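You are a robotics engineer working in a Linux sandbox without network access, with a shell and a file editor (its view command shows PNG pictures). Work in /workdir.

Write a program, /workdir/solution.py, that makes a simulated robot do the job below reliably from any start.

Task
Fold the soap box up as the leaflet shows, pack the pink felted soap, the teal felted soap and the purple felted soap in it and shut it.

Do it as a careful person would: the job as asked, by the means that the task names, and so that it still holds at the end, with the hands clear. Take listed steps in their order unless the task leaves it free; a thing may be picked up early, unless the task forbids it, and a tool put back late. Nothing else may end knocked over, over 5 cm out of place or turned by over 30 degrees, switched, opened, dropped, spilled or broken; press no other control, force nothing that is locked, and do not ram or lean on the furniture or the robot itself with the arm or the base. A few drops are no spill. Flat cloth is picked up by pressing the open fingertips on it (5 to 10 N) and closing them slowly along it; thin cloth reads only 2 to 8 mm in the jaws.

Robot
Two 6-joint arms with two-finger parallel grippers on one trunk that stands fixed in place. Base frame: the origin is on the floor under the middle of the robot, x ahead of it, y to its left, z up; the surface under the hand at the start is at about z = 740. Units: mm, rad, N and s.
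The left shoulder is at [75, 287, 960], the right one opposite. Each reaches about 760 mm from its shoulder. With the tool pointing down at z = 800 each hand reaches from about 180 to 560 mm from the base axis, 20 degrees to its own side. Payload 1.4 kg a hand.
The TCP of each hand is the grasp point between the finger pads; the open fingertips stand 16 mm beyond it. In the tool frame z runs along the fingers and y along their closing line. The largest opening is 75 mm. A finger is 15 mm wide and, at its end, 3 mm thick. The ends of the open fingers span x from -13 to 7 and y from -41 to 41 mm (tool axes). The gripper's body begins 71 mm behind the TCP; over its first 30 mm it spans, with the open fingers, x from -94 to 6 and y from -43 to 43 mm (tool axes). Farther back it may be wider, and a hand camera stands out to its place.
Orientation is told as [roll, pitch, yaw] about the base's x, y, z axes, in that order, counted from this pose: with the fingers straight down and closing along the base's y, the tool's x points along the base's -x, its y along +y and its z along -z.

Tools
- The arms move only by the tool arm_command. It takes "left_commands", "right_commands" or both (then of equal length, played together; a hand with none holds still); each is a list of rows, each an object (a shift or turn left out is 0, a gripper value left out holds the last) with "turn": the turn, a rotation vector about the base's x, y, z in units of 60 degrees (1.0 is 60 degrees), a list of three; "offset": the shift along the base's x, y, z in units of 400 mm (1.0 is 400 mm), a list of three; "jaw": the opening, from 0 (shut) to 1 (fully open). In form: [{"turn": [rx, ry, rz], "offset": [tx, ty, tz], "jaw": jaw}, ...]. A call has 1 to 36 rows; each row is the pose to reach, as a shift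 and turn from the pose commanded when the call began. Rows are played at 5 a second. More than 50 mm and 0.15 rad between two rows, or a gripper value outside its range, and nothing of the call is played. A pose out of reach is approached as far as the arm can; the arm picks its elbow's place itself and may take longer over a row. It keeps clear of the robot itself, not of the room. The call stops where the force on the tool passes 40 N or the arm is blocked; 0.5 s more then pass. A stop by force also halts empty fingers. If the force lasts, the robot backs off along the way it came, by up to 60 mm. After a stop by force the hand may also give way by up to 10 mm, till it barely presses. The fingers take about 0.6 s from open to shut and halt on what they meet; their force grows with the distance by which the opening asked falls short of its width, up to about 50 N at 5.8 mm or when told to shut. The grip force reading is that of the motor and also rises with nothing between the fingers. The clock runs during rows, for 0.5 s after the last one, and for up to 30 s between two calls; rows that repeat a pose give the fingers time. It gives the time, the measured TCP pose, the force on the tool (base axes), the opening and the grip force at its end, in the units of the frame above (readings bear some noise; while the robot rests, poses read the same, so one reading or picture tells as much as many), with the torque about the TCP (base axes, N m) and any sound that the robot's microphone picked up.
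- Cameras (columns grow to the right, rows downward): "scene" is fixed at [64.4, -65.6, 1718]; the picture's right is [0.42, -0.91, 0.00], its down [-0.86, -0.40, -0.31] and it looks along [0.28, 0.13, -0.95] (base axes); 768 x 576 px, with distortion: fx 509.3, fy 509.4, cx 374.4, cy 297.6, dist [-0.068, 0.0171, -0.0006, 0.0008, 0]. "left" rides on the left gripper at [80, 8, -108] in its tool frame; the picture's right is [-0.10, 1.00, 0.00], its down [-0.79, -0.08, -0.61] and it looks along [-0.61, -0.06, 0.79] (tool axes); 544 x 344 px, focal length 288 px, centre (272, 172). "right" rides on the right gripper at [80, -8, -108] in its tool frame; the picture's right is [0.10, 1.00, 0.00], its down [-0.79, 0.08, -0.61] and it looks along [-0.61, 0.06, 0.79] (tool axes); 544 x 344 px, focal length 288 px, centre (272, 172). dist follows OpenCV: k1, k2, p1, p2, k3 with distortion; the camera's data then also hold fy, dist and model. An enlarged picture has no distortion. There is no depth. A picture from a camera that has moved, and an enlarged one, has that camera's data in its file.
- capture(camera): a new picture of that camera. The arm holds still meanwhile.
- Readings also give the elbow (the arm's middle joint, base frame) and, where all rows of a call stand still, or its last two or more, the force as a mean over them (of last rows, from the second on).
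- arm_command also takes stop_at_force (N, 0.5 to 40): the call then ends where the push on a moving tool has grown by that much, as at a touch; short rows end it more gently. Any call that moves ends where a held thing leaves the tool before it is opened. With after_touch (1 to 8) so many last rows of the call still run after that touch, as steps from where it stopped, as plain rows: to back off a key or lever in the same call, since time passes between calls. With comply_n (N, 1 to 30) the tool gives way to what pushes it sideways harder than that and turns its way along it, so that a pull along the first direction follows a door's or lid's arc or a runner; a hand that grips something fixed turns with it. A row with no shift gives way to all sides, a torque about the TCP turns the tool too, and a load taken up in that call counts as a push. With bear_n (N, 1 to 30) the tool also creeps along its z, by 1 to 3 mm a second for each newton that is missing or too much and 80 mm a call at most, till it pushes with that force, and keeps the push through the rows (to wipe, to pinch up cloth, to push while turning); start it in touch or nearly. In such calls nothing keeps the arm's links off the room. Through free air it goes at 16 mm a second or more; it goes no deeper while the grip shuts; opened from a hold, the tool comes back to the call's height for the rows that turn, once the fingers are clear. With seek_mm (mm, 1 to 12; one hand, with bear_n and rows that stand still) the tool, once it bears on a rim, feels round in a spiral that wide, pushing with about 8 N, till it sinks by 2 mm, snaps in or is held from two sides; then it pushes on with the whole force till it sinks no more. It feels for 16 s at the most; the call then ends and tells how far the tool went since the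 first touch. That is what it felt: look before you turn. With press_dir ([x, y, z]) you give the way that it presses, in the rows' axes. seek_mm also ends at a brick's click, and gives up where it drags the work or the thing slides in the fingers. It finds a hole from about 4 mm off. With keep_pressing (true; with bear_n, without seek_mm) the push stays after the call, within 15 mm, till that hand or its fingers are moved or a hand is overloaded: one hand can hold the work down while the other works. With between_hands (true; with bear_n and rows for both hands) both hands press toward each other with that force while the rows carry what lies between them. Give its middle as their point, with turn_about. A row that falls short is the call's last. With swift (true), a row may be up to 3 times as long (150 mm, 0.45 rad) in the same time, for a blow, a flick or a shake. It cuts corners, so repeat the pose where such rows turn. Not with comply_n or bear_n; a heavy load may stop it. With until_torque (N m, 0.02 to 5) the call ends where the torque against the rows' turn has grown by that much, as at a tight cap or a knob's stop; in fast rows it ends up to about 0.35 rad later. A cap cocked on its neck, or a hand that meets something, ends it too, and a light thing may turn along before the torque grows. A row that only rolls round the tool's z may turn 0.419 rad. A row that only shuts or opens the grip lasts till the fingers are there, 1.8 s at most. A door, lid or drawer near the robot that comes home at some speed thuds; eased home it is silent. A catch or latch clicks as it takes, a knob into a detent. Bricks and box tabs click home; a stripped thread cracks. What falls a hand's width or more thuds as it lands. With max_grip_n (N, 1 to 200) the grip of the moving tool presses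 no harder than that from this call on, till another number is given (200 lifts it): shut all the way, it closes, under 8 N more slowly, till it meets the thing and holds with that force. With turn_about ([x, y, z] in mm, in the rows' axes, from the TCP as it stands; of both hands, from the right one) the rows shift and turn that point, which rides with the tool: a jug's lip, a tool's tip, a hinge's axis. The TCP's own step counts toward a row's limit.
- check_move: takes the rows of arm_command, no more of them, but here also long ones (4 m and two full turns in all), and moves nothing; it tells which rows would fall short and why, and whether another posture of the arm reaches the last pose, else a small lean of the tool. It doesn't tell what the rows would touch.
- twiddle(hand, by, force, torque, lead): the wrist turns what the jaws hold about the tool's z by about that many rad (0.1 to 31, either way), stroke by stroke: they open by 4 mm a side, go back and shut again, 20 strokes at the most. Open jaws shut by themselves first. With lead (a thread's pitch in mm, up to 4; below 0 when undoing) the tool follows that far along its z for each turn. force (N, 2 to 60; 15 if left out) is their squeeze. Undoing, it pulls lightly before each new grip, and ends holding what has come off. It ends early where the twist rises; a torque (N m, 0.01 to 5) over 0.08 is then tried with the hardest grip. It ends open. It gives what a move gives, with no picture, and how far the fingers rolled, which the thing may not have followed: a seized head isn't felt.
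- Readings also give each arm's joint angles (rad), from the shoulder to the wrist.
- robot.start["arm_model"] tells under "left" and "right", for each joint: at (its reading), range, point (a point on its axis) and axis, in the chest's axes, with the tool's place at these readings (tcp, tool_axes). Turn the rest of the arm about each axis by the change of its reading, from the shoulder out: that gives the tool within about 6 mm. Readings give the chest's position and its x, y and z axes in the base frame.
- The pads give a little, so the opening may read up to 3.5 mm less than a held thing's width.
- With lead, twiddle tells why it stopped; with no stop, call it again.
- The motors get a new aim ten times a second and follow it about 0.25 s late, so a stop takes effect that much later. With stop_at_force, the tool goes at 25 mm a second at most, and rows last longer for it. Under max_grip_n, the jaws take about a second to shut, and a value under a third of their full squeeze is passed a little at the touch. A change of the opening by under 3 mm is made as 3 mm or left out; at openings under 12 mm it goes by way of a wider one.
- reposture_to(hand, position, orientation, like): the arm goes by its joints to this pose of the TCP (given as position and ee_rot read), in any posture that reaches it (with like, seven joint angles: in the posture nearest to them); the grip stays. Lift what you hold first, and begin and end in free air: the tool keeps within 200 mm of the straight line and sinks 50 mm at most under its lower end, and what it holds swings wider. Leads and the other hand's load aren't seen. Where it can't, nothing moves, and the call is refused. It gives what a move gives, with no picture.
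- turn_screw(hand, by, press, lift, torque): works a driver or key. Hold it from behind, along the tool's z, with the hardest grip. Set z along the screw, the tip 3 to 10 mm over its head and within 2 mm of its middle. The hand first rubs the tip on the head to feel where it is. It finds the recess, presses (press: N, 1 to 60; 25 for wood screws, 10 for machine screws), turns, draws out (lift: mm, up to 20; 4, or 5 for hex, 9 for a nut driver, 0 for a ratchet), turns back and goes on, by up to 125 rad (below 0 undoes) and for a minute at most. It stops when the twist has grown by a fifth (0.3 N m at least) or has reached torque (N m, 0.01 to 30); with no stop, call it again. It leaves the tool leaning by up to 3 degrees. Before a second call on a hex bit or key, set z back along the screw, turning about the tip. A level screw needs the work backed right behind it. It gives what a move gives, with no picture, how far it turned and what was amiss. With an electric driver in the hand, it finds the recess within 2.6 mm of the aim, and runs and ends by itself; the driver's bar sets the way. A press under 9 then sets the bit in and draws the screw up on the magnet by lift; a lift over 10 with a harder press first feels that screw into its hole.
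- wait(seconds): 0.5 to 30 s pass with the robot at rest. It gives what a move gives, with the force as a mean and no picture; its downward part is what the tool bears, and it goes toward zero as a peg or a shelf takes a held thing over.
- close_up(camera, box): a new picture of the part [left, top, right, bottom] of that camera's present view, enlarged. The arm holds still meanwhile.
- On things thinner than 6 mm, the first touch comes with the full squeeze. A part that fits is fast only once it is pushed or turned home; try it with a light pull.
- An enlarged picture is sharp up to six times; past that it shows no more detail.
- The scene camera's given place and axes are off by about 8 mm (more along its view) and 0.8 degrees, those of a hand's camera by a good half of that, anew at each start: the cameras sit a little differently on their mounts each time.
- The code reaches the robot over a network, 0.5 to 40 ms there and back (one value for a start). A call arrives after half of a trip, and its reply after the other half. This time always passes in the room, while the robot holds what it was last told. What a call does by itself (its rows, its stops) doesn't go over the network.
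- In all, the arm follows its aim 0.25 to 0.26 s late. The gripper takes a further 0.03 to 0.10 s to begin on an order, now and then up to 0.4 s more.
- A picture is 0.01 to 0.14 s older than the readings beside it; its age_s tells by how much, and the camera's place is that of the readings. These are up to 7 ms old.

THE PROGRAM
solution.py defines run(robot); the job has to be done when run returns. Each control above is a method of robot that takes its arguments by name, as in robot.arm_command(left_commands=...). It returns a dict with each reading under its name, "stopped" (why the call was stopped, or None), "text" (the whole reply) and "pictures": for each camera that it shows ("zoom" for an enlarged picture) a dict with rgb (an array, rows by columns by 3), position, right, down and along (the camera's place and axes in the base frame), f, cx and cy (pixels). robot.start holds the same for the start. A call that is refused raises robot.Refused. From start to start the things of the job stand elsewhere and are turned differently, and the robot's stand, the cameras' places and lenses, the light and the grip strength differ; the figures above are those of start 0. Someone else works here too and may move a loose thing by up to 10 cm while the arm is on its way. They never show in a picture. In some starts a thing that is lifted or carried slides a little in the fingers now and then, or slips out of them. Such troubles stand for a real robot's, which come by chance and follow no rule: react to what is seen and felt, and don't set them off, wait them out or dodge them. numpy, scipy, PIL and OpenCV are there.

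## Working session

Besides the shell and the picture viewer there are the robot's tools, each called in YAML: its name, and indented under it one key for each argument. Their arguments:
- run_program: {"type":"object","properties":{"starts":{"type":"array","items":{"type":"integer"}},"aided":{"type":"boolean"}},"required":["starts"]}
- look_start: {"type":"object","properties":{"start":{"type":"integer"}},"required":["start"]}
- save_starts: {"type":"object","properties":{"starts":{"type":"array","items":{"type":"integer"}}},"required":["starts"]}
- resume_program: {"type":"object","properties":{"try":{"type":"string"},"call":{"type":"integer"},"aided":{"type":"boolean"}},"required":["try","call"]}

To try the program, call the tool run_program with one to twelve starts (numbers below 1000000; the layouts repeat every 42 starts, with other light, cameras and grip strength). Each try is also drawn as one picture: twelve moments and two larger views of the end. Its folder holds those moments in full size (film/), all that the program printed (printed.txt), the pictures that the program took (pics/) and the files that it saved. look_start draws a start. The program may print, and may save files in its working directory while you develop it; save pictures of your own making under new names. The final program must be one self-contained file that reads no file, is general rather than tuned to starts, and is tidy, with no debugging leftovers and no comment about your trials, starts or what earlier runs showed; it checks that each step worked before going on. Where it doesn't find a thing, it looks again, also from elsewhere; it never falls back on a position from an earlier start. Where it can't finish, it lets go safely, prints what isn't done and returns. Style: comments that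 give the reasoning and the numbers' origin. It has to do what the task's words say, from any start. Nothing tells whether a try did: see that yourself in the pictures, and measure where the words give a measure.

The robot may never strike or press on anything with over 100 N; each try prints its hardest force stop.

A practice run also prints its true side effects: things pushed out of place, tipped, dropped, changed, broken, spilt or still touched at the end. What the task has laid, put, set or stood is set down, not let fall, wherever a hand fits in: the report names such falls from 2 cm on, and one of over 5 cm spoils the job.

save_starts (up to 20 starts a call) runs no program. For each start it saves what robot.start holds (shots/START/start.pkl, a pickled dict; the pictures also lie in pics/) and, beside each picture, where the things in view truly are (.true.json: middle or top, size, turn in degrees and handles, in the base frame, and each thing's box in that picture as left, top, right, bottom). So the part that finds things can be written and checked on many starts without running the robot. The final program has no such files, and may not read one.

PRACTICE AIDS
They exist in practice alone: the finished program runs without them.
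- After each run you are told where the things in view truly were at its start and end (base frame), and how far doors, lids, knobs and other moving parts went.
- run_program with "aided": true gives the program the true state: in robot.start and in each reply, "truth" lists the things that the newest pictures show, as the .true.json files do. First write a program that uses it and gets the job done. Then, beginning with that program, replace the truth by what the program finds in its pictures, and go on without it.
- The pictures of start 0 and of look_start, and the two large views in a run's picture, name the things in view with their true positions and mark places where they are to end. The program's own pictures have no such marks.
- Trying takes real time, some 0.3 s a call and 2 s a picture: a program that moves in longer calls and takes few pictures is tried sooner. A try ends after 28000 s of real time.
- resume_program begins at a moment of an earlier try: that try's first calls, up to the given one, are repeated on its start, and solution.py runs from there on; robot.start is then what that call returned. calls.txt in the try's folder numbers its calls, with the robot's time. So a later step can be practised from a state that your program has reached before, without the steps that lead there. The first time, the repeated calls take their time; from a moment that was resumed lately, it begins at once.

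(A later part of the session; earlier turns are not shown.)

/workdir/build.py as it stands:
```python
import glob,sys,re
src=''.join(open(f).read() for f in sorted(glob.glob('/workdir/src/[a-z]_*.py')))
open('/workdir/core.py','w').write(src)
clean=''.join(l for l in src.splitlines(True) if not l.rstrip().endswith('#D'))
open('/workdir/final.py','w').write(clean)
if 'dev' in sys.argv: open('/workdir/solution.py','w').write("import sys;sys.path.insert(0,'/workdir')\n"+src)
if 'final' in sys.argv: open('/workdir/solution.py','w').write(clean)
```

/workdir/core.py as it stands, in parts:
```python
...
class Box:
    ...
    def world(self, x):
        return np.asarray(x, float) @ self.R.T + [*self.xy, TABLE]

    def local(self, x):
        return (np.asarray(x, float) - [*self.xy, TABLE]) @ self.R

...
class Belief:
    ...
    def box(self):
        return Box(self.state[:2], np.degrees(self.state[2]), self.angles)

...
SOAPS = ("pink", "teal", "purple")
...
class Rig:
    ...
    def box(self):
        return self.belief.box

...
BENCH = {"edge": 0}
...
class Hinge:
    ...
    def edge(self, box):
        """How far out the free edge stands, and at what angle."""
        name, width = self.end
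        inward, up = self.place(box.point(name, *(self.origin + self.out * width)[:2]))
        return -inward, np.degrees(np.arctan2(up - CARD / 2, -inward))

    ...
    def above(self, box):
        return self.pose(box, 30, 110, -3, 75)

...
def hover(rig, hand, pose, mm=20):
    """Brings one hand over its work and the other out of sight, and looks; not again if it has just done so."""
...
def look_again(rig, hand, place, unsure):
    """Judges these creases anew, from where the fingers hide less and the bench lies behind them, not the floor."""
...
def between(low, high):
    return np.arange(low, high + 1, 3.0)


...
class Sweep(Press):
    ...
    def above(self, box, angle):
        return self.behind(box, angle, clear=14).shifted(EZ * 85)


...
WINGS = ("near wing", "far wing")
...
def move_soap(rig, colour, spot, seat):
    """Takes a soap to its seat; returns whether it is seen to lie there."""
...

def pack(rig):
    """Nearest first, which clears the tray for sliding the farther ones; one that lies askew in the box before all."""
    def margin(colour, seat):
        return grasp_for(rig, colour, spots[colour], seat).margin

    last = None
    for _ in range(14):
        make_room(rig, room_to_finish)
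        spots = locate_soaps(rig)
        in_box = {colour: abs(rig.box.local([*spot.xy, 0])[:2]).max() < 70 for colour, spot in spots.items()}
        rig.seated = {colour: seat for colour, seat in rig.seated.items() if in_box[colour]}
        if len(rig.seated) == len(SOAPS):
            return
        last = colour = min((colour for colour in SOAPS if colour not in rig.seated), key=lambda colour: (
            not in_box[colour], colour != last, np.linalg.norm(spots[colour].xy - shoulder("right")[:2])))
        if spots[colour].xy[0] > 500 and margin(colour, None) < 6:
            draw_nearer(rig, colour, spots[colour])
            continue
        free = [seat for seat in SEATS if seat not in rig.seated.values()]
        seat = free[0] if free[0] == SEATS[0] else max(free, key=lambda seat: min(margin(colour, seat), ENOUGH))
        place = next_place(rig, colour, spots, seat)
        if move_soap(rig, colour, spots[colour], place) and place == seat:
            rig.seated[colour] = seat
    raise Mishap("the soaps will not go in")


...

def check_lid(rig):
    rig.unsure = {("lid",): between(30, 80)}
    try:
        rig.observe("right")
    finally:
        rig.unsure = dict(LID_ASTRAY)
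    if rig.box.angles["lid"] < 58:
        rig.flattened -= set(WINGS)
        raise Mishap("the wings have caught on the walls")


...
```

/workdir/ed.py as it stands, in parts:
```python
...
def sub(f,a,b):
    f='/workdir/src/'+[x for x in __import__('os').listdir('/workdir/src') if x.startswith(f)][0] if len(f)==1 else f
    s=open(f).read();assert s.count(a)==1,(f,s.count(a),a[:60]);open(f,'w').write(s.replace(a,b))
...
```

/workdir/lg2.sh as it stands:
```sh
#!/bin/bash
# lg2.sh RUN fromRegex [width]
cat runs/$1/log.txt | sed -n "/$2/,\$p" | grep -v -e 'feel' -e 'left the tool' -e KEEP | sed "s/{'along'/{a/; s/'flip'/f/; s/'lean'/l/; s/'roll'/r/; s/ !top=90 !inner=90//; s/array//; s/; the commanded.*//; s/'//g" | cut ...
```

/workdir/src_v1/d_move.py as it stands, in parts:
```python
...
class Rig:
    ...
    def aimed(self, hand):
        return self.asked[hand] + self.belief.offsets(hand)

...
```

```bash
cd /workdir && sed -n 1,60p src/f_fold.py && sed -n 165,352p src/f_fold.py
```

```text
# ---------------------------------------------------------------- what all steps share

def hover(rig, hand, pose, mm=20):
    """Brings one hand over its work and the other out of sight, and looks; not again if it has just done so."""
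    goal = rig.goal[hand]
    if rig.fresh != hand or np.linalg.norm(goal.x - pose.x) > 25 or np.linalg.norm(rotvec(goal.R @ pose.R.T)) > 0.2:
        rig.park(OTHER[hand])
        rig.travel(hand, pose, jaw=75)
        rig.observe(hand, mm=mm)
        rig.fresh = hand


def look_again(rig, hand, place, unsure):
    """Judges these creases anew, from where the fingers hide less and the bench lies behind them, not the floor."""
    poses = viewpoints(rig, hand, place)
    if poses := [pose for pose in poses if pose.x[0] < place[0] - 90] or poses:
        rig.travel(hand, poses[len(poses) // 2])
        rig.unsure = unsure
        rig.observe(hand)


def draw_out(rig, hand, opening=None, back=30, up=25):
    """Opens the fingers, takes the load off the arm and draws them out."""
    rig.holding.pop(hand, None)
    if opening is not None:
        rig.grip(hand, opening)
    here = rig.pose(hand)
    ends = [here.withdrawn(*way) for way in ((back, up), (back + up, 0), (0, back + up), (back / 2, up / 2))]
    rig.move(hand, here, max(ends, key=lambda end: min(joint_room(end.joints(hand)), 0)), speed=15)


def hold_down(rig, hand, way, press=18):
    """The blank weighs less than its creases push with: the other hand has to keep it on the table."""
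    box = rig.box
    rig.travel(hand, way.pose(box, up=50), jaw=0)
    rig.move(hand, way.pose(box, up=8))
    rig.settle(hand)
    rig.move(hand, way.pose(box), way.pose(box, 4), way.pose(box, press), speed=5)
    rig.feel(hand)
    rig.holding[hand] = rig.goal[hand]


def pinch(rig, hand):
    """Shuts the fingers on the card, which then reads 2 mm thick."""
    if not 0.8 < rig.grip(hand, 0, rows=5) < 8:
        raise Mishap("the fingers have missed the card")


def clamp(rig, hand, way):
    """Comes down astride a side wall and pinches it. Packed soaps lie 26 mm from the wall."""
    rig.move(hand, way.pose(rig.box, up=35), jaw=28 if rig.seated else 44)
    rig.move(hand, way.pose(rig.box))
    rig.settle(hand, 1.5)
    pinch(rig, hand)


def between(low, high):
    return np.arange(low, high + 1, 3.0)

# ---------------------------------------------------------------- folding a panel up from the table

ALONGS = (dict.fromkeys(("near", "far"), (0, -30, 30, -60, 60)) | dict.fromkeys(("near wing", "far wing"), (215, 200, 235))
          | dict.fromkeys(("top", "flap"), (0, -15, 15)))


def prise(rig, hand, hinge):
    """One fingertip presses beside the crease; the other grips the free edge, and the hand rolls it up.

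    Only friction lifts the edge. That takes a grip of 11 N, which the inner tip holds under a press of 22 N.
    The edge may slip off, so the crease is given time to set on the way: the next stroke reaches deeper.
    """
    box = rig.box
    reach = hinge.edge(box)[0]
    wide, near = reach + 22, reach + 14
    rig.move(hand, hinge.pose(box, 15, 9, -3, wide), speed=10, jaw=wide)
    rig.settle(hand)
    rig.move(hand, *(hinge.pose(box, 15, 2.5, -3, wide, press, 0.3) for press in (0, 4)), speed=4)
    rig.feel(hand)
    rig.grip(hand, near, rows=2)
    rig.move(hand, hinge.pose(box, 11, 2.5, -3, near, 4, 0.3), hinge.pose(box, 11, 2.5, -3, near, 22, 0.2, 3), speed=5)
    rig.feel(hand)
    opening = rig.grip(hand, 0, 11, 5)
    out = ['%.0f' % (opening - reach)]  #D
    for roll in np.minimum((8, 14, 21, 28, 35), hinge.roll):
        if rig.opening(hand) < reach - 10:
            break
        rolled = hinge.pose(box, max(opening - reach - 1, 3), 2.5 + roll / 25, roll, opening, 22, 0, 3)
        rig.move(hand, rolled, rate=1.5, speed=8)
        rig.feel(hand)
        rig.wait(2.5)
        out.append('%.0fN,%.0f,%.0f' % (rig.reading[hand + "_gripper_force"], hinge.felt(rig, hand)[0], rig.opening(hand) - reach))  #D
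    log('R', hinge.name, hand[0], hinge.flip, hinge.lean, *out)  #D
    rig.move(hand, rig.pose(hand, rig.goal[hand].at), speed=20, rate=10)
    rig.grip(hand, reach + 14)
    rig.move(hand, hinge.pose(box, 6, 8, 14, reach + 14), rate=5)
    draw_out(rig, hand)


def stand_up(rig, hand, hinge):
    """Closes on a prised panel close to its crease, which stands it up; returns how high the tips then are."""
    box = rig.box
    opening = min(hinge.edge(box)[0] + 25, 75)
    rig.move(hand, hinge.pose(box, 10, 9, -5, opening), speed=10, jaw=opening)
    rig.settle(hand)
    rig.move(hand, hinge.pose(box, 9, 4, -5, opening, 2), speed=4)
    jaws = np.linspace(opening, 12, 8)[1:]
    rig.follow(hand, [hinge.pose(box, 3 + 6 * w / opening, 4 + 6 * (1 - w / opening), -5, w, 2) for w in jaws], jaws)
    pinch(rig, hand)
    return float(np.clip(hinge.felt(rig, hand)[1], 4, 40))


def bend(rig, hand, hinge, height, roll):
    """Rolls a pinched panel over its crease, holds it there and brings it back upright."""
    def at(angle, press=2.5):
        return hinge.pose(rig.box, height * sin(angle) + 1.4 * cos(angle), height * cos(angle), angle, 2.5, press)

    rig.move(hand, *map(at, np.linspace(0, roll, 4)), speed=8)
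    rig.wait(4)
    rig.move(hand, at(roll / 2, 2), at(0, 1), rate=6)


def overbend(rig, hand, hinge):
    bend(rig, hand, hinge, stand_up(rig, hand, hinge), hinge.roll + 3)
    draw_out(rig, hand, 56)


def flattening(hinge, box, goal):
    """Where the inner tip stands, and the hand's roll for each opening as the outer tip takes a panel to `goal`.

    The outer tip creeps toward the crease on its way. Its friction then pushes down; the other way round,
    it would push the inner tip off its place.
    """
    width = hinge.end[1]
    inward = min(width + 4, 65 - hinge.edge(box)[0])
    tips = np.array([vec(0, CARD / 2) + width * np.interp(a, [72, 160], [0.8, 0.62]) * heading(a) + 1.5 * heading(a - 90)
                     for a in np.linspace(goal, 72, 30)]) - [inward, 4]
    widths, rolls = np.linalg.norm(tips, axis=1), np.degrees(np.arctan2(tips[:, 1], -tips[:, 0]))
    # The jaws take steps of 3 mm.
    jaws = np.linspace(75, widths[0], int((75 - widths[0]) / 3.05) + 1)
    return inward, jaws, np.interp(jaws, widths, rolls)


def flatten(rig, hand, hinge, goal):
    """One fingertip stands well inside the crease; the other, rolled up above it, draws the panel in and down."""
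    box, press = rig.box, 22
    inward, jaws, rolls = flattening(hinge, box, goal)
    shares = np.linspace(0, 1, len(jaws)) ** 2
    poses = [hinge.pose(box, inward, 4, roll, w, press, share / 2, 1 + share) for w, roll, share in zip(jaws, rolls, shares)]
    rig.move(hand, hinge.pose(box, inward, hinge.end[1] + 15, 4, 75), hinge.pose(box, inward, 9, 4, 75), speed=10)
    rig.settle(hand)
    rig.move(hand, *(hinge.pose(box, inward, 2.5, 4, 75, f) for f in (0, 4, press)), speed=4)
    rig.feel(hand)
    for pose in (rig.goal[hand].toward(poses[0], 0.5), poses[0]):
        rig.move(hand, pose, rate=3)
        rig.feel(hand)
    # The jaws are a row ahead of the arm.
    rig.follow(hand, poses[1:] + poses[-1:] * 3, np.r_[jaws, [jaws[-1]] * 2])
    rig.wait(10)
    truth(rig, f'flat {goal} {hinge.felt(rig, hand)} {hinge.felt(rig, hand, 1)}', hand)  #D
    rig.follow(hand, [pose.pushing(-EZ * 14) for pose in poses[::-1]], jaws[::-1])
    rig.move(hand, hinge.pose(box, inward, 5, 15, 75), jaw=75)
    draw_out(rig, hand)


def plan_stroke(box, fixtures, name, stroke, plain=False, futile=Counter()):
    """A `plain` stroke is made with the full roll and no lean.

    A finger that has been `futile` gives way to another, and a short roll to the full one.
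    """
    def poses(hinge):
        inward = hinge.end[1] + 4
        ends = {prise: [(10, 2, -3, 64, 22, 0.2, 3), (8, 4, hinge.roll, 56, 22, 0, 3)],
                overbend: [(10, 4, -5, 64, 3), (8, 8, hinge.roll + 3, 0, 2.5)],
                flatten: [(inward, 2, 4, 75, 22), (inward, 4, 28, 75, 22, 0, 1), (inward, 4, 37, 42, 22, 0.2, 2)]}
        return [hinge.pose(box, *end) for end in ends[stroke]] + [hinge.above(box)]

    # A leaning fingertip meets the flat card's edge with its corner and rides over it.
    leans = (0,) if plain else (0, 7, -7) if stroke is prise else LEANS
    options = hinges(name, HANDS, ALONGS[name], leans, (35,) if plain or stroke is flatten else (35, 27, 20))
    misses = {finger: futile[(name, stroke.__name__, *finger)] for finger in itertools.product(HANDS, (1, -1))}
    options = [(cost + 9 * bool(stroke is prise and hinge.lean) + 4 * misses[hand, hinge.flip]
                + 4 * (hinge.roll < 35) * min(sum(misses.values()), 3), hand, hinge) for cost, hand, hinge in options]
    return choose(options, poses, np.vstack([fixtures, card_spheres(box, name)]))


def work_panel(rig, name, stroke, *arguments):
    """Looks, makes one stroke and looks at what it has done."""
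    make_room(rig, lambda box, fixtures: plan_stroke(box, fixtures, name, stroke).margin)
    _, hand, hinge, _ = feasible(plan_stroke(rig.box, rig.fixtures, name, stroke, futile=rig.futile), "the " + name)
    finger = name, stroke.__name__, hand, hinge.flip
    rig.futile[finger] += 1
    hover(rig, hand, hinge.above(rig.box))
    angle = rig.box.angles[name]
    rig.unsure[name,] = between(0, max(angle, 25) + 33 if stroke is prise else 105)
    for ear in (name + " front ear", name + " back ear"):
        # The ears of a flattened wall meet the card below and are bent outward.
        if ear in PANELS and stroke is flatten:
            rig.unsure[ear,] = between(-45, 9)
    unsure = dict(rig.unsure)
    stroke(rig, hand, hinge, *arguments)
    hover(rig, hand, hinge.above(rig.box))
    if stroke is flatten and (place := rig.box.world(hinge.origin))[0] < BENCH["edge"] + 55:
        look_again(rig, hand, place, unsure)
    rig.futile[finger] -= rig.box.angles[name] > angle + 4


def prise_up(rig, name, angle):
    """Prises until the panel's edge stands high enough for a finger to get under it."""
    misses = 0
    while (before := rig.box.angles[name]) < angle - misses:
        if misses == 4:
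            raise Mishap("the " + name + " panel does not come off the table")
        work_panel(rig, name, prise)
        misses += rig.box.angles[name] < before + 3


def fold_upright(rig, name):
    """Makes a side wall or a wing stay near a right angle. Near 60 degrees, flattening would meet it edge on."""
    # A wing has to lean in a little to find its way into the box. The front wall draws the sides up by their ears.
    goals, enough = ([170, 165, 160], 86) if "wing" in name else ([156, 152], 81)
    for done in range(7):
        if rig.box.angles[name] < 66 - done:
            prise_up(rig, name, 25)
            work_panel(rig, name, overbend)
        elif goals and (rig.box.angles[name] < enough or name not in rig.flattened):
            work_panel(rig, name, flatten, goals.pop())
            rig.flattened.add(name)
    if rig.box.angles[name] < enough - 4:
        raise Mishap("the " + name + " panel does not stay up")


def fold_sides(rig):
    """The side wall that the arms reach better comes first; it is then the handle to move the box by."""
    def comfort(side, box, fixtures):
        return min(plan_stroke(box, fixtures, side, stroke, True).margin for stroke in (prise, overbend)) - 5

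    sides = sorted(("near", "far"), key=lambda side: (rig.box.angles[side] < 8, comfort(side, rig.box, rig.fixtures) < 0))
    if rig.box.angles[sides[0]] < 8:
        make_room(rig, functools.partial(comfort, sides[0]))
    for side in sides:
        fold_upright(rig, side)


# ---------------------------------------------------------------- the ears

class Sweep(Press):
```

```bash
cd /workdir && ./lg2.sh 114_start473 "STEP 8" 170 | grep -v -e "soap" -e spots | head -60; echo ------; grep -n -B30 -A14 "does not come off" runs/114_start431/log.txt | cut -c1-170 | head -120
```

```text
STEP 8 the near wing
plan the near wing 12.2 left {a: 215, f: 1, l: 0, r: 27}
671   seen 447 131 -4   0.94 | (445 130 -3) 
R near wing l 1 0 15 10N,10,14 7N,9,14 9N,9,12 7N,8,11 8N,8,11
697   seen 446 132 -4 NW=16  0.93 | (443 130 -3) NW=22
plan the near wing 12.9 left {a: 215, f: 1, l: 0, r: 27}
R near wing l 1 0 15 11N,7,11 10N,7,9 8N,6,7 7N,2,2 7N,2,2
722   seen 446 129 -6 NW=33  0.94 | (443 126 -6) NW=34
plan the near wing 17.7 left {a: 215, f: -1, l: 0, r: 27}
725   seen 445 128 -6   0.93 | (443 126 -6) 
741   seen 448 129 -7 NW=67  0.91 | (446 126 -7) NW=67 back=7
743   seen 449 129 -7   0.95 | (446 126 -7) 
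room 6 7.8 20 (([415., 140.]), 0.0)
plan moving the box 15.5 left {a: 0, f: 1, l: 0, r: 35}
747   seen 448 128 -7   0.94 | (446 126 -7) 
764   seen 417 140 0 near=90  0.93 | (413 139 1) lid=-2
plan the near wing 7.0 left {a: 215, f: -1, l: -15, r: 35}
767   seen 416 141 0   0.84 | (413 139 1) 
778 flat 128 [18.7  8. ] [-7.3 30.2] (422 130 -4 tilt 9) NW=49 lid=0
784   seen 425 132 -5 NW=53  0.86 | (423 129 -4) NW=54 back=9
787   seen 424 131 -5 NW=54  0.91 | (423 129 -4) 
STEP 9 the far wing
plan the far wing 16.8 left {a: 215, f: 1, l: 0, r: 35}
790   seen 426 131 -5   0.92 | (423 129 -4) 
R far wing l 1 0 13 11N,11,12 7N,11,11 7N,11,11 8N,9,9 7N,9,7
817   seen 423 133 -4 FW=27  0.91 | (420 129 -4) lid=-2 FW=25
plan the far wing 14.9 left {a: 215, f: 1, l: 0, r: 27}
833   seen 421 134 -4 FW=65  0.91 | (417 130 -4) FW=64
plan the far wing 14.1 left {a: 215, f: 1, l: 0, r: 27}
849   seen 414 136 -4 FW=65  0.90 | (410 133 -4) 
plan the far wing 15.7 left {a: 215, f: 1, l: 0, r: 35}
860 flat 160 [39.5  2.9] [19.4  9.7] (410 133 -3 tilt 7) lid=0 FW=156
866   seen 414 134 -4 FW=93  0.93 | (409 132 -3) FW=93
STEP 10 the flap
plan the lid 9.7 left [{a: 0, f: 1, l: -15, r: 35}, [65, 8.125, 55.125]] {tilt: 42, away: -120, spin: 180}
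869   seen 414 133 -4   0.91 | (409 132 -3) 
889 lid up (409 132 -3) lid=7 flap=70
896   seen 412 133 -3 back=11 lid=3 flap=72  0.95 | (410 133 -3) lid=-1 flap=74
914   seen 412 135 -3   0.91 | (410 133 -3) back=13
947   seen 413 133 -3   0.94 | (409 133 -3) 
976   seen 413 133 -3   0.87 | (409 133 -3) 
999   seen 413 134 -4   0.91 | (409 133 -3) 
STEP 12 shutting the lid
print 13.8 [ 16.2 -35. ]
plan the lid 20.2 left {a: 0, f: 1, l: 0, r: 35}
plan the flap 19.4 right {a: 0, f: -1, l: 15, r: 35}
1020   seen 413 133 -4 lid=61 !NW=54 0.84 | (409 132 -3) NW=27 back=91 lid=60 FBE=97
1032 stop [53.6 93.2] [-21.2  93.2] (409 132 -3) NW=15 lid=69 FBE=96
1035 in 5 [73.5 85.5] [24.2 80. ] (410 138 -3) NW=13 lid=72 flap=106 FBE=93
1037 down [68.7 71.9] [21.5 56.8] (410 138 -3) lid=80
1039 lower [66.  64.6] [19.6 46.4] (410 138 -3) lid=83
1042 home [68.9 50.7] [-6.  47.5] (410 136 -3) lid=90 flap=90
print 49.1 [ -2.4 -62.2]
plan the lid 55.6 left {a: 0, f: 1, l: 0, r: 35}
plan the flap 14.7 right {a: 0, f: -1, l: 15, r: 35}
1052 home [53.8 50.6] [-21.   50.3] (410 136 -3) NW=-19 back=89
print 48.9 [ -2.4 -62.2]
plan the lid 55.6 left {a: 0, f: 1, l: 0, r: 35}
plan the flap 12.8 right {a: 0, f: -1, l: 15, r: 35}
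1060 home [54.8 50.3] [-20.   49.3] (410 136 -3) lid=92 flap=87
------
156-490   seen 448 122 -4 top=-0 !FFE=99 0.93 | (449 121 -4) 
157-plan the top 10.0 right {'along': -15, 'flip': -1, 'lean': 7, 'roll': 20}
158-   feel r -0.1
159-   feel r -0.7
160-   feel r -0.3
161-   feel r 0.1
162-   feel r -0.4
163-   feel r 0.9
164-   feel r -0.5
165-R top r -1 7 8 9N,8,8 7N,8,7 12N,6,5 11N,6,5 11N,6,5
166-512   seen 448 123 -4 top=-0 !FFE=99 0.93 | (449 122 -4) 
167-plan the top 8.1 right {'along': -15, 'flip': -1, 'lean': 7, 'roll': 20}
168-   feel r -0.6
169-   feel r -0.3
170-   feel r -0.7
171-   feel r 0.5
172-   feel r -0.3
173-   feel r -0.0
174-   feel r 0.1
175-R top r -1 7 8 12N,9,8 8N,9,8 11N,7,5 11N,7,5 11N,7,5
176-538   seen 448 126 -4 top=0 !FFE=99 0.93 | (449 125 -4) 
177-plan the top 2.9 right {'along': -15, 'flip': -1, 'lean': 7, 'roll': 20}
178-   feel r -0.3
179-   feel r -0.1
180-   feel r -0.8
181-   feel r 0.3
182-   feel r -0.4
183-   feel r -0.0
184-R top r -1 7 10 13N,9,10 11N,9,9 7N,8,8 0N,6,-24
185-558   seen 448 122 -4 top=-0 !FFE=99 0.92 | (449 121 -4) 
186:MISHAP 558 the top panel does not come off the table
187-564   seen 448 122 -4  !FFE=99 0.94 | (449 121 -4) 
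188-plan the top 7.8 right {'along': -15, 'flip': -1, 'lean': 7, 'roll': 20}
189-567   seen 447 122 -4  !FFE=99 0.93 | (449 121 -4) 
190-   feel r -0.7
191-   feel r -0.7
192-   feel r 0.2
193-   feel r -0.2
194-   feel r 0.5
195-   feel r -0.8
196-   feel r 0.3
197-R top r -1 7 12 7N,10,11 13N,8,9 9N,8,8 9N,8,8 8N,8,8
198-589   seen 448 131 -4 top=-0 !FFE=99 0.92 | (450 129 -4) 
199-591   seen 448 130 -4  !FFE=99 0.93 | (450 129 -4) 
200-room 19 7.4 20 (array([430., 125.]), 0.0)
--
205-612   seen 431 128 0  !FFE=99 0.94 | (433 126 0) 
206-   feel r -1.1
207-   feel r -0.4
208-   feel r -0.2
209-   feel r 1.0
210-   feel r 0.5
211-   feel r -0.9
212-   feel r -0.1
213-R top r -1 7 11 11N,10,11 8N,9,10 11N,9,9 10N,9,9 11N,9,9
214-636   seen 432 126 0 top=1 !FFE=99 0.93 | (433 125 0) top=2
215-plan the top 10.4 right {'along': -15, 'flip': -1, 'lean': 7, 'roll': 20}
216-   feel r -0.7
217-   feel r -0.2
218-   feel r -0.1
219-   feel r 0.9
220-   feel r 0.4
221-   feel r -0.4
222-   feel r -0.0
223-R top r -1 7 10 9N,9,9 12N,8,7 9N,7,6 9N,7,6 8N,7,6
224-662   seen 432 125 1 top=2 !FFE=99 0.93 | (433 124 1) 
225-plan the top 10.4 right {'along': -15, 'flip': -1, 'lean': 7, 'roll': 20}
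226-   feel r -0.9
227-   feel r 0.1
228-   feel r 0.5
229-   feel r -0.5
230-   feel r 0.3
231-   feel r -0.0
232-   feel r -0.4
233-R top r -1 7 10 10N,8,9 10N,9,8 10N,8,8 10N,9,8 10N,8,8
234-688   seen 432 126 1 top=4 !FFE=99 0.93 | (433 125 1) top=5
235:MISHAP 688 the top panel does not come off the table
236-694   seen 432 126 1  !FFE=99 0.95 | (433 125 1) 
237-plan the top 10.4 right {'along': -15, 'flip': -1, 'lean': 7, 'roll': 20}
238-697   seen 432 126 1  !FFE=99 0.93 | (433 125 1) 
239-   feel r -0.1
240-   feel r -1.5
241-   feel r 0.6
242-   feel r 0.1
243-   feel r 0.1
244-   feel r -0.0
245-   feel r -0.4
246-R top r -1 7 10 9N,9,10 12N,7,8 8N,8,7 8N,8,7 7N,8,7
247-723   seen 433 126 1 top=6 !FFE=99 0.94 | (433 125 1) top=7
248-plan the top 10.4 right {'along': -15, 'flip': -1, 'lean': 7, 'roll': 20}
249-   feel r -0.2
--
265-   feel r -0.8
266-R top r -1 7 10 12N,8,8 9N,8,7 11N,6,4 10N,5,4 10N,5,4
267-775   seen 432 128 1 top=7 !FFE=99 0.94 | (433 127 1) 
268-plan the top -2.7 left {'along': -15, 'flip': -1, 'lean': 7, 'roll': 35}
269-779   seen 430 128 1  !FFE=99 0.95 | (433 127 1) 
270-   feel l 1.4
271-   feel l -0.9
272-   feel l -0.4
273-   feel l 0.3
274-   feel l 0.4
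275-   feel l 0.2
276-   feel l 0.1
277-R top l -1 7 12 10N,10,10 8N,11,9 10N,11,7 9N,9,6 8N,6,1
278-805   seen 432 133 1 top=16 !FFE=99 0.94 | (433 133 1) top=17 FFE=76
279-807   seen 433 134 1  !FFE=99 0.94 | (433 133 1) 
280-room 71 4.4 20 (array([430., 125.]), 4.0)
281-plan moving the box 83.8 left {'along': 0, 'flip': -1, 'lean': 0, 'roll': 35}
282-811   seen 434 135 1  !FFE=99 0.90 | (433 133 1) 
283-825   seen 432 123 4 near=83 !FFE=99 0.94 | (432 121 4) 
284-plan the top 10.4 right {'along': -15, 'flip': -1, 'lean': 7, 'roll': 20}
285-828   seen 431 123 4  !FFE=99 0.93 | (432 121 4) 
286-   feel r -0.6
287-   feel r -0.9
288-   feel r -0.2
289-   feel r 0.9
290-   feel r 0.5
291-   feel r 0.2
292-   feel r 0.0
```

```bash
cd /workdir && cat w2.py; cat ed.py; for s in 463 469 447 431; do echo == $s; grep -A3 -E "^[0-9]+ flat" runs/114_start$s/log.txt | grep -E "flat|seen" | cut -c1-130; done
```

```text
import glob,re
for f in sorted(glob.glob('runs/09[5-9]_*/log.txt')+glob.glob('runs/10[0-2]_*/log.txt')):
    T={};out=[];step=0;pl=''
    for l in open(f):
        if l.startswith('STEP'): step=int(l.split()[1])
        est,_,tr=l.rpartition('|')
        if not est: tr=l
        T.update({k:int(v) for k,v in re.findall(r' (\w+)=(-?\d+)',tr)})
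        if 'seen' in est:
            for b,k,v in re.findall(r' (!?)(NW|FW)=(-?\d+)',est):
                if not b and int(v)>55: out.append(f'{k}:{v}/{T.get(k)}')
    if out: print(f.split('/')[1],*out)
import re
def sub(f,a,b):
    f='/workdir/src/'+[x for x in __import__('os').listdir('/workdir/src') if x.startswith(f)][0] if len(f)==1 else f
    s=open(f).read();assert s.count(a)==1,(f,s.count(a),a[:60]);open(f,'w').write(s.replace(a,b))
def fn(f,name,new):
    """replace a top-level def/class (or method with indent) by new text"""
    f='/workdir/src/'+[x for x in __import__('os').listdir('/workdir/src') if x.startswith(f)][0]
    s=open(f).read();m=re.search(r'^( *)(def|class) '+name+r'\b.*?\n(?=\n+(?:\1)?\S|\Z)',s,re.S|re.M);assert m,name
    ind=m.group(1);start=m.start();lines=s[start:].split('\n');k=1
    while k<len(lines) and (not lines[k].strip() or lines[k].startswith(ind+' ')): k+=1
    while not lines[k-1].strip(): k-=1
    rest='\n'.join(lines[k:])
    open(f,'w').write(s[:start]+(new.strip('\n')+'\n'+rest if new else rest.lstrip('\n')))
== 463
168 flat 152 [38.6  6.3] [16.8 20. ] (417 173 -4) near=141 NFE=-14 NBE=-14
174   seen 417 173 -4 near=84 NFE=0 NBE=-0  0.94 | (417 173 -4) near=84 NFE=-0 NBE=-0
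177   seen 417 172 -4 near=84 NFE=-1 NBE=-3  0.94 | (417 173 -4) 
286 flat 152 [43.7  4.2] [19.1 17.7] (412 173 -6) far=140 FFE=-10 FBE=-10
292   seen 411 172 -6 far=85 FFE=-1 FBE=-6  0.93 | (409 173 -6) far=83 FFE=0 FBE=0
859 flat 160 [42.2  5.9] [22.5 12.4] (445 123 -5 tilt 7) NW=164
865   seen 443 123 -5 NW=98 !top=90 !inner=90 0.90 | (445 122 -5) NW=98
868   seen 441 121 -5 NW=99 !top=90 !inner=90 0.85 | (445 122 -5) 
925 flat 160 [38.4  3.4] [18.6 10.1] (452 126 -6 tilt 8) FW=157
931   seen 450 123 -5 FW=95 !top=90 !inner=90 0.89 | (451 125 -5) FW=94
== 469
149 flat 152 [39.4  6.5] [17.9 20.2] (420 119 -4) NBE=-17 near=142 NFE=-17
155   seen 417 120 -4 near=85 NFE=9 NBE=-5  0.93 | (420 119 -4) NBE=-6 near=85 NFE=-6
158   seen 419 120 -4 near=76 NFE=2 NBE=-24  0.93 | (420 119 -4) 
172 flat 156 [40.4  6.6] [15.7 18.9] (420 119 -4) NBE=-20 near=143 NFE=-20
178   seen 418 120 -4 near=85 NFE=8 NBE=-8  0.93 | (420 119 -4) NBE=-8 near=85 NFE=-8
181   seen 419 120 -4 near=77 NFE=-4 NBE=-24  0.94 | (420 119 -4) 
202 flat 152 [46.8  8.7] [21.8 22.3] (420 119 -4) NBE=-25 near=145 NFE=-25
208   seen 418 120 -4 near=87 NFE=-9 NBE=-6  0.99 | (420 119 -4) NBE=-11 near=86 NFE=-11
211   seen 417 121 -4 near=85 NFE=-7 NBE=-8  0.91 | (420 119 -4) 
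328 flat 152 [45.5  2.2] [20.6 15.4] (412 120 -5) far=139 FFE=-10 FBE=-10
334   seen 410 121 -5 far=83 FFE=0 FBE=1  0.95 | (411 121 -5) far=83 FFE=0 FBE=0
874 flat 160 [36.8  6.2] [17.3 13.1] (419 122 -4 tilt 7) NW=158
880   seen 416 126 -4 NW=95  0.89 | (419 122 -5) NW=94
883   seen 415 126 -4 NW=97  0.93 | (419 122 -5) 
937 flat 160 [38.9  3.6] [19.  10.5] (412 122 -4 tilt 7) FW=158
943   seen 409 125 -4 FW=94  0.95 | (412 121 -4) FW=94
== 447
158 flat 152 [37.7  8.2] [13.8 22.8] (421 123 -4) near=123
164   seen 419 125 -4 near=70 NFE=2 NBE=1  0.97 | (424 124 -4) near=72
167   seen 421 125 -4 near=70 NFE=3 NBE=1  0.95 | (424 124 -4) 
183 flat 156 [37.9  7. ] [15.6 18.9] (424 125 -4) near=140 NBE=-11 NFE=-12
189   seen 418 123 -4 near=85 NFE=0 NBE=-0  0.93 | (425 124 -4) near=83 NBE=0 NFE=0
192   seen 421 125 -4 near=81 NFE=2 NBE=1  0.96 | (425 124 -4) 
282 flat 152 [45.4  2.6] [20.7 15.9] (413 124 -3) far=145 FFE=-25 FBE=-25
288   seen 408 126 -3 far=86 FFE=-11 FBE=-11  0.87 | (410 125 -3) far=86 FFE=-11 FBE=-11
798 flat 160 [31.9  5.7] [12.  13.2] (418 139 -1 tilt 8) NW=144
804   seen 413 141 -1 NW=87  0.88 | (417 138 -1) NW=86
807   seen 413 141 -1 NW=87  0.84 | (417 138 -1) 
893 flat 160 [37.6  2.9] [17.8  9.7] (404 139 1 tilt 7) FW=155
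899   seen 400 140 1 FW=91  0.90 | (403 138 1) FW=92
== 431
167 flat 152 [47.4  8.7] [22.2 22.1] (419 124 -4) NBE=-12 near=140 NFE=-12
173   seen 417 126 -4 near=87 NFE=-45 NBE=-3  0.97 | (419 124 -4) NBE=0 near=83 NFE=0
176   seen 418 125 -4 near=81 NFE=2 NBE=3  0.93 | (419 124 -4) 
190 flat 156 [45.6  8.2] [20.4 20. ] (419 124 -4) NBE=-11 near=140 NFE=-11
196   seen 419 127 -4 near=87 NFE=-45 NBE=-2  0.98 | (420 124 -4) NBE=0 near=83 NFE=0
199   seen 420 126 -4 near=81 NFE=2 NBE=2  0.92 | (420 124 -4) 
308 flat 152 [45.4  1.9] [20.3 15.1] (410 125 -3) FBE=-18 far=142 FFE=-18
314   seen 405 128 -3 far=84 FFE=-6 FBE=-6  0.91 | (406 126 -4) FBE=-7 far=85 FFE=-7
1541 flat 160 [15.7 12.2] [-8.2 23.5] (429 130 -5 tilt 9) NW=36 back=9
1547   seen 426 129 -6 NW=54  0.90 | (428 128 -6) NW=54
1550   seen 426 128 -6 NW=55  0.89 | (428 128 -6) 
1599 flat 165 [43.1  7.5] [23.9 12.2] (419 201 0 tilt 8) NW=169
1605   seen 419 201 -0 NW=101  0.90 | (419 200 0) NW=101
1608   seen 417 200 -0 NW=102  0.90 | (419 200 0) 
1703 flat 160 [42.6  1.9] [22.3  8.4] (415 202 2 tilt 7) lid=0 FW=158
1709   seen 414 200 2 FW=94  0.90 | (415 201 2) FW=94
```

```bash
cd /workdir && cp -r src src_bak21 && cat > e21.py <<'EOF'
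from ed import *
sub('f','''    unsure = dict(rig.unsure)
    stroke(rig, hand, hinge, *arguments)
    hover(rig, hand, hinge.above(rig.box))
    if stroke is flatten and (place := rig.box.world(hinge.origin))[0] < BENCH["edge"] + 55:
        look_again(rig, hand, place, unsure)
''','''    stroke(rig, hand, hinge, *arguments)
    hover(rig, hand, hinge.above(rig.box))
    # Nothing draws a wing up later, so its angle has to be sure, also where it stands at the bench's edge.
    if stroke is flatten and name in WINGS and (place := rig.box.world(hinge.origin))[0] < BENCH["edge"] + 55:
        look_again(rig, hand, place, {(name,): between(0, 105)})
''')
sub('f','''86) if "wing" in name else''','''86) if name in WINGS else''')
sub('g','''def check_lid(rig):
    rig.unsure''','''def check_lid(rig):
    """A free lid comes to 65 degrees or more on the back wall; a wing that rests on a side wall stops it by 60."""
    rig.unsure''')
sub('g','''rig.box.angles["lid"] < 58:''','''rig.box.angles["lid"] < 62:''')
sub('g','''def pack(rig):
''','''def lies_in(box, spot, seat):
    """A soap that lies on another is seen 11 mm aside, and so does not pass."""
    aside = np.linalg.norm(box.local([*spot.xy, 0])[:2] - seat[:2])
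    return aside < 7 and abs((spot.yaw - box.yaw - seat[2] + 90) % 180 - 90) < 12


def pack(rig):
''')
sub('g','''    last = None
    for _ in range(14):''','''    last, aimed = None, {}
    for _ in range(14):''')
sub('g','''        if len(rig.seated) == len(SOAPS):
''','''        rig.seated |= {colour: seat for colour, seat in aimed.items() if lies_in(rig.box, spots[colour], seat)}
        if len(rig.seated) == len(SOAPS):
''')
sub('g','''        if move_soap(rig, colour, spots[colour], place) and place == seat:
            rig.seated[colour] = seat
''','''        aimed = {colour: seat} if place == seat else {}
        if move_soap(rig, colour, spots[colour], place):
            rig.seated |= aimed
''')
EOF
python3 e21.py; grep -n "WINGS =" src/*; grep -h -B1 -E "^[0-9]+ stop " runs/1[01]*_*/log.txt 2>/dev/null | grep seen | grep -o -E "lid=[0-9]+.*\|.*" | sed -E 's/(lid=[0-9]+).*\|.*(lid=[0-9]+).*/\1 \2/' | sort | uniq -c
```

```text
src/f_fold.py:621:WINGS = ("near wing", "far wing")
      1 lid=61 lid=60
      1 lid=64 lid=65
      1 lid=66 lid=65
      2 lid=67 lid=65
      1 lid=67 lid=66
      1 lid=67 lid=67
      5 lid=68 lid=67
      3 lid=68 lid=68
     11 lid=69 lid=68
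      4 lid=69 lid=69
      1 lid=70 lid=68
      4 lid=70 lid=69
      2 lid=70 lid=70
      2 lid=71 lid=70
      2 lid=71 lid=71
      1 lid=72 lid=71
      2 lid=72 lid=72
      1 lid=73 lid=72
      1 lid=73 lid=73
      1 lid=79 !top=90 !inner=90 !NBE=104 0.67 | (379 182 -2) back=88 FBE=90
      1 lid=88 !top=90 !inner=90 !NBE=104 0.61 | (379 182 -2) 
```

```bash
cd /workdir && echo '{"attempts":5}' > cfg.json && python3 build.py final && python3 -c "import solution; print('ok')" && grep -n -E "#D|\blog\(|truth|keep\(|dev_run|open\(|pickle|traceback" solution.py; awk 'length>125' solution.py | wc -l; wc -l solution.py; python3 -m pyflakes solution.py 2>&1 | head; diff solution_112.py solution.py
```

```text
ok
295:    red = np.log(rgb[:, 0] / rgb[:, 1])
420:    on_card = abs(np.log(light[:, 2:-6] / light[:, 6:-2])) / 0.25 * (own > 0.04) * (other > 0.04)
748:        rgb = np.log(np.nan_to_num([view.sample(view.rgb[..., k], px) for k in range(3)]) + 2)
1
2747 solution.py
python3.13: No module named pyflakes
1480,1481c1480,1482
<     """Judges these creases anew, from a viewpoint in which the fingers hide less."""
<     if poses := viewpoints(rig, hand, place):
---
>     """Judges these creases anew, from where the fingers hide less and the bench lies behind them, not the floor."""
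>     poses = viewpoints(rig, hand, place)
>     if poses := [pose for pose in poses if pose.x[0] < place[0] - 90] or poses:
1764a1766,1768
>     # Nothing draws a wing up later, so its angle has to be sure, also where it stands at the bench's edge.
>     if stroke is flatten and name in WINGS and (place := rig.box.world(hinge.origin))[0] < BENCH["edge"] + 55:
>         look_again(rig, hand, place, {(name,): between(0, 105)})
1781c1785
<     goals, enough = ([170, 165, 160], 86) if "wing" in name else ([156, 152], 81)
---
>     goals, enough = ([170, 165, 160], 86) if name in WINGS else ([156, 152], 81)
2065a2070
> WINGS = ("near wing", "far wing")
2332a2338,2343
> def lies_in(box, spot, seat):
>     """A soap that lies on another is seen 11 mm aside, and so does not pass."""
>     aside = np.linalg.norm(box.local([*spot.xy, 0])[:2] - seat[:2])
>     return aside < 7 and abs((spot.yaw - box.yaw - seat[2] + 90) % 180 - 90) < 12
> 
> 
2338c2349
<     last = None
---
>     last, aimed = None, {}
2343a2355
>         rig.seated |= {colour: seat for colour, seat in aimed.items() if lies_in(rig.box, spots[colour], seat)}
2354,2355c2366,2368
<         if move_soap(rig, colour, spots[colour], place) and place == seat:
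<             rig.seated[colour] = seat
---
>         aimed = {colour: seat} if place == seat else {}
>         if move_soap(rig, colour, spots[colour], place):
>             rig.seated |= aimed
2469a2483
>     """A free lid comes to 65 degrees or more on the back wall; a wing that rests on a side wall stops it by 60."""
2475c2489,2490
<     if rig.box.angles["lid"] < 58:
---
>     if rig.box.angles["lid"] < 62:
>         rig.flattened -= set(WINGS)
2478a2494,2515
> def lay_lid_back(rig):
>     """Takes a lid that stands up by its flap and lays it on the table."""
>     def poses(site):
>         hinge, less = site
>         arc = lid_arc(hinge, rig.box, 14, (back, lid, min(back + lid + flap - 90, 66) - less), 0, 16)[::-1]
>         return [arc[0].withdrawn(50), *arc]
> 
>     back, lid, flap = (rig.box.angles[name] for name in BACK + ("flap",))
>     options = [(cost + less / 4, hand, (hinge, less))
>                for cost, hand, hinge in hinges("flap", ["left"]) for less in (0, 12, 24)]
>     over, catch, *arc = poses(feasible(choose(options, poses, rig.fixtures, 60), "the lid").site)
>     rig.travel("left", over, jaw=60)
>     rig.unsure = dict(LID_ASTRAY)
>     rig.move("left", catch)
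>     pinch(rig, "left")
>     rig.move("left", *arc, arc[-1].pushing(-EZ * 3), speed=20)
>     rig.wait(6)
>     draw_out(rig, "left", 56)
>     rig.park()
>     rig.observe(mm=25)
> 
> 
2541a2579,2582
>         for wing in sorted(set(WINGS) - rig.flattened):
>             if lid_height(rig.box) > 90:
>                 lay_lid_back(rig)
>             fold_upright(rig, wing)
2691c2732
<          *((f"the {side} wing", fold_upright, side + " wing") for side in ("near", "far")),
---
>          *(("the " + wing, fold_upright, wing) for wing in WINGS),
```

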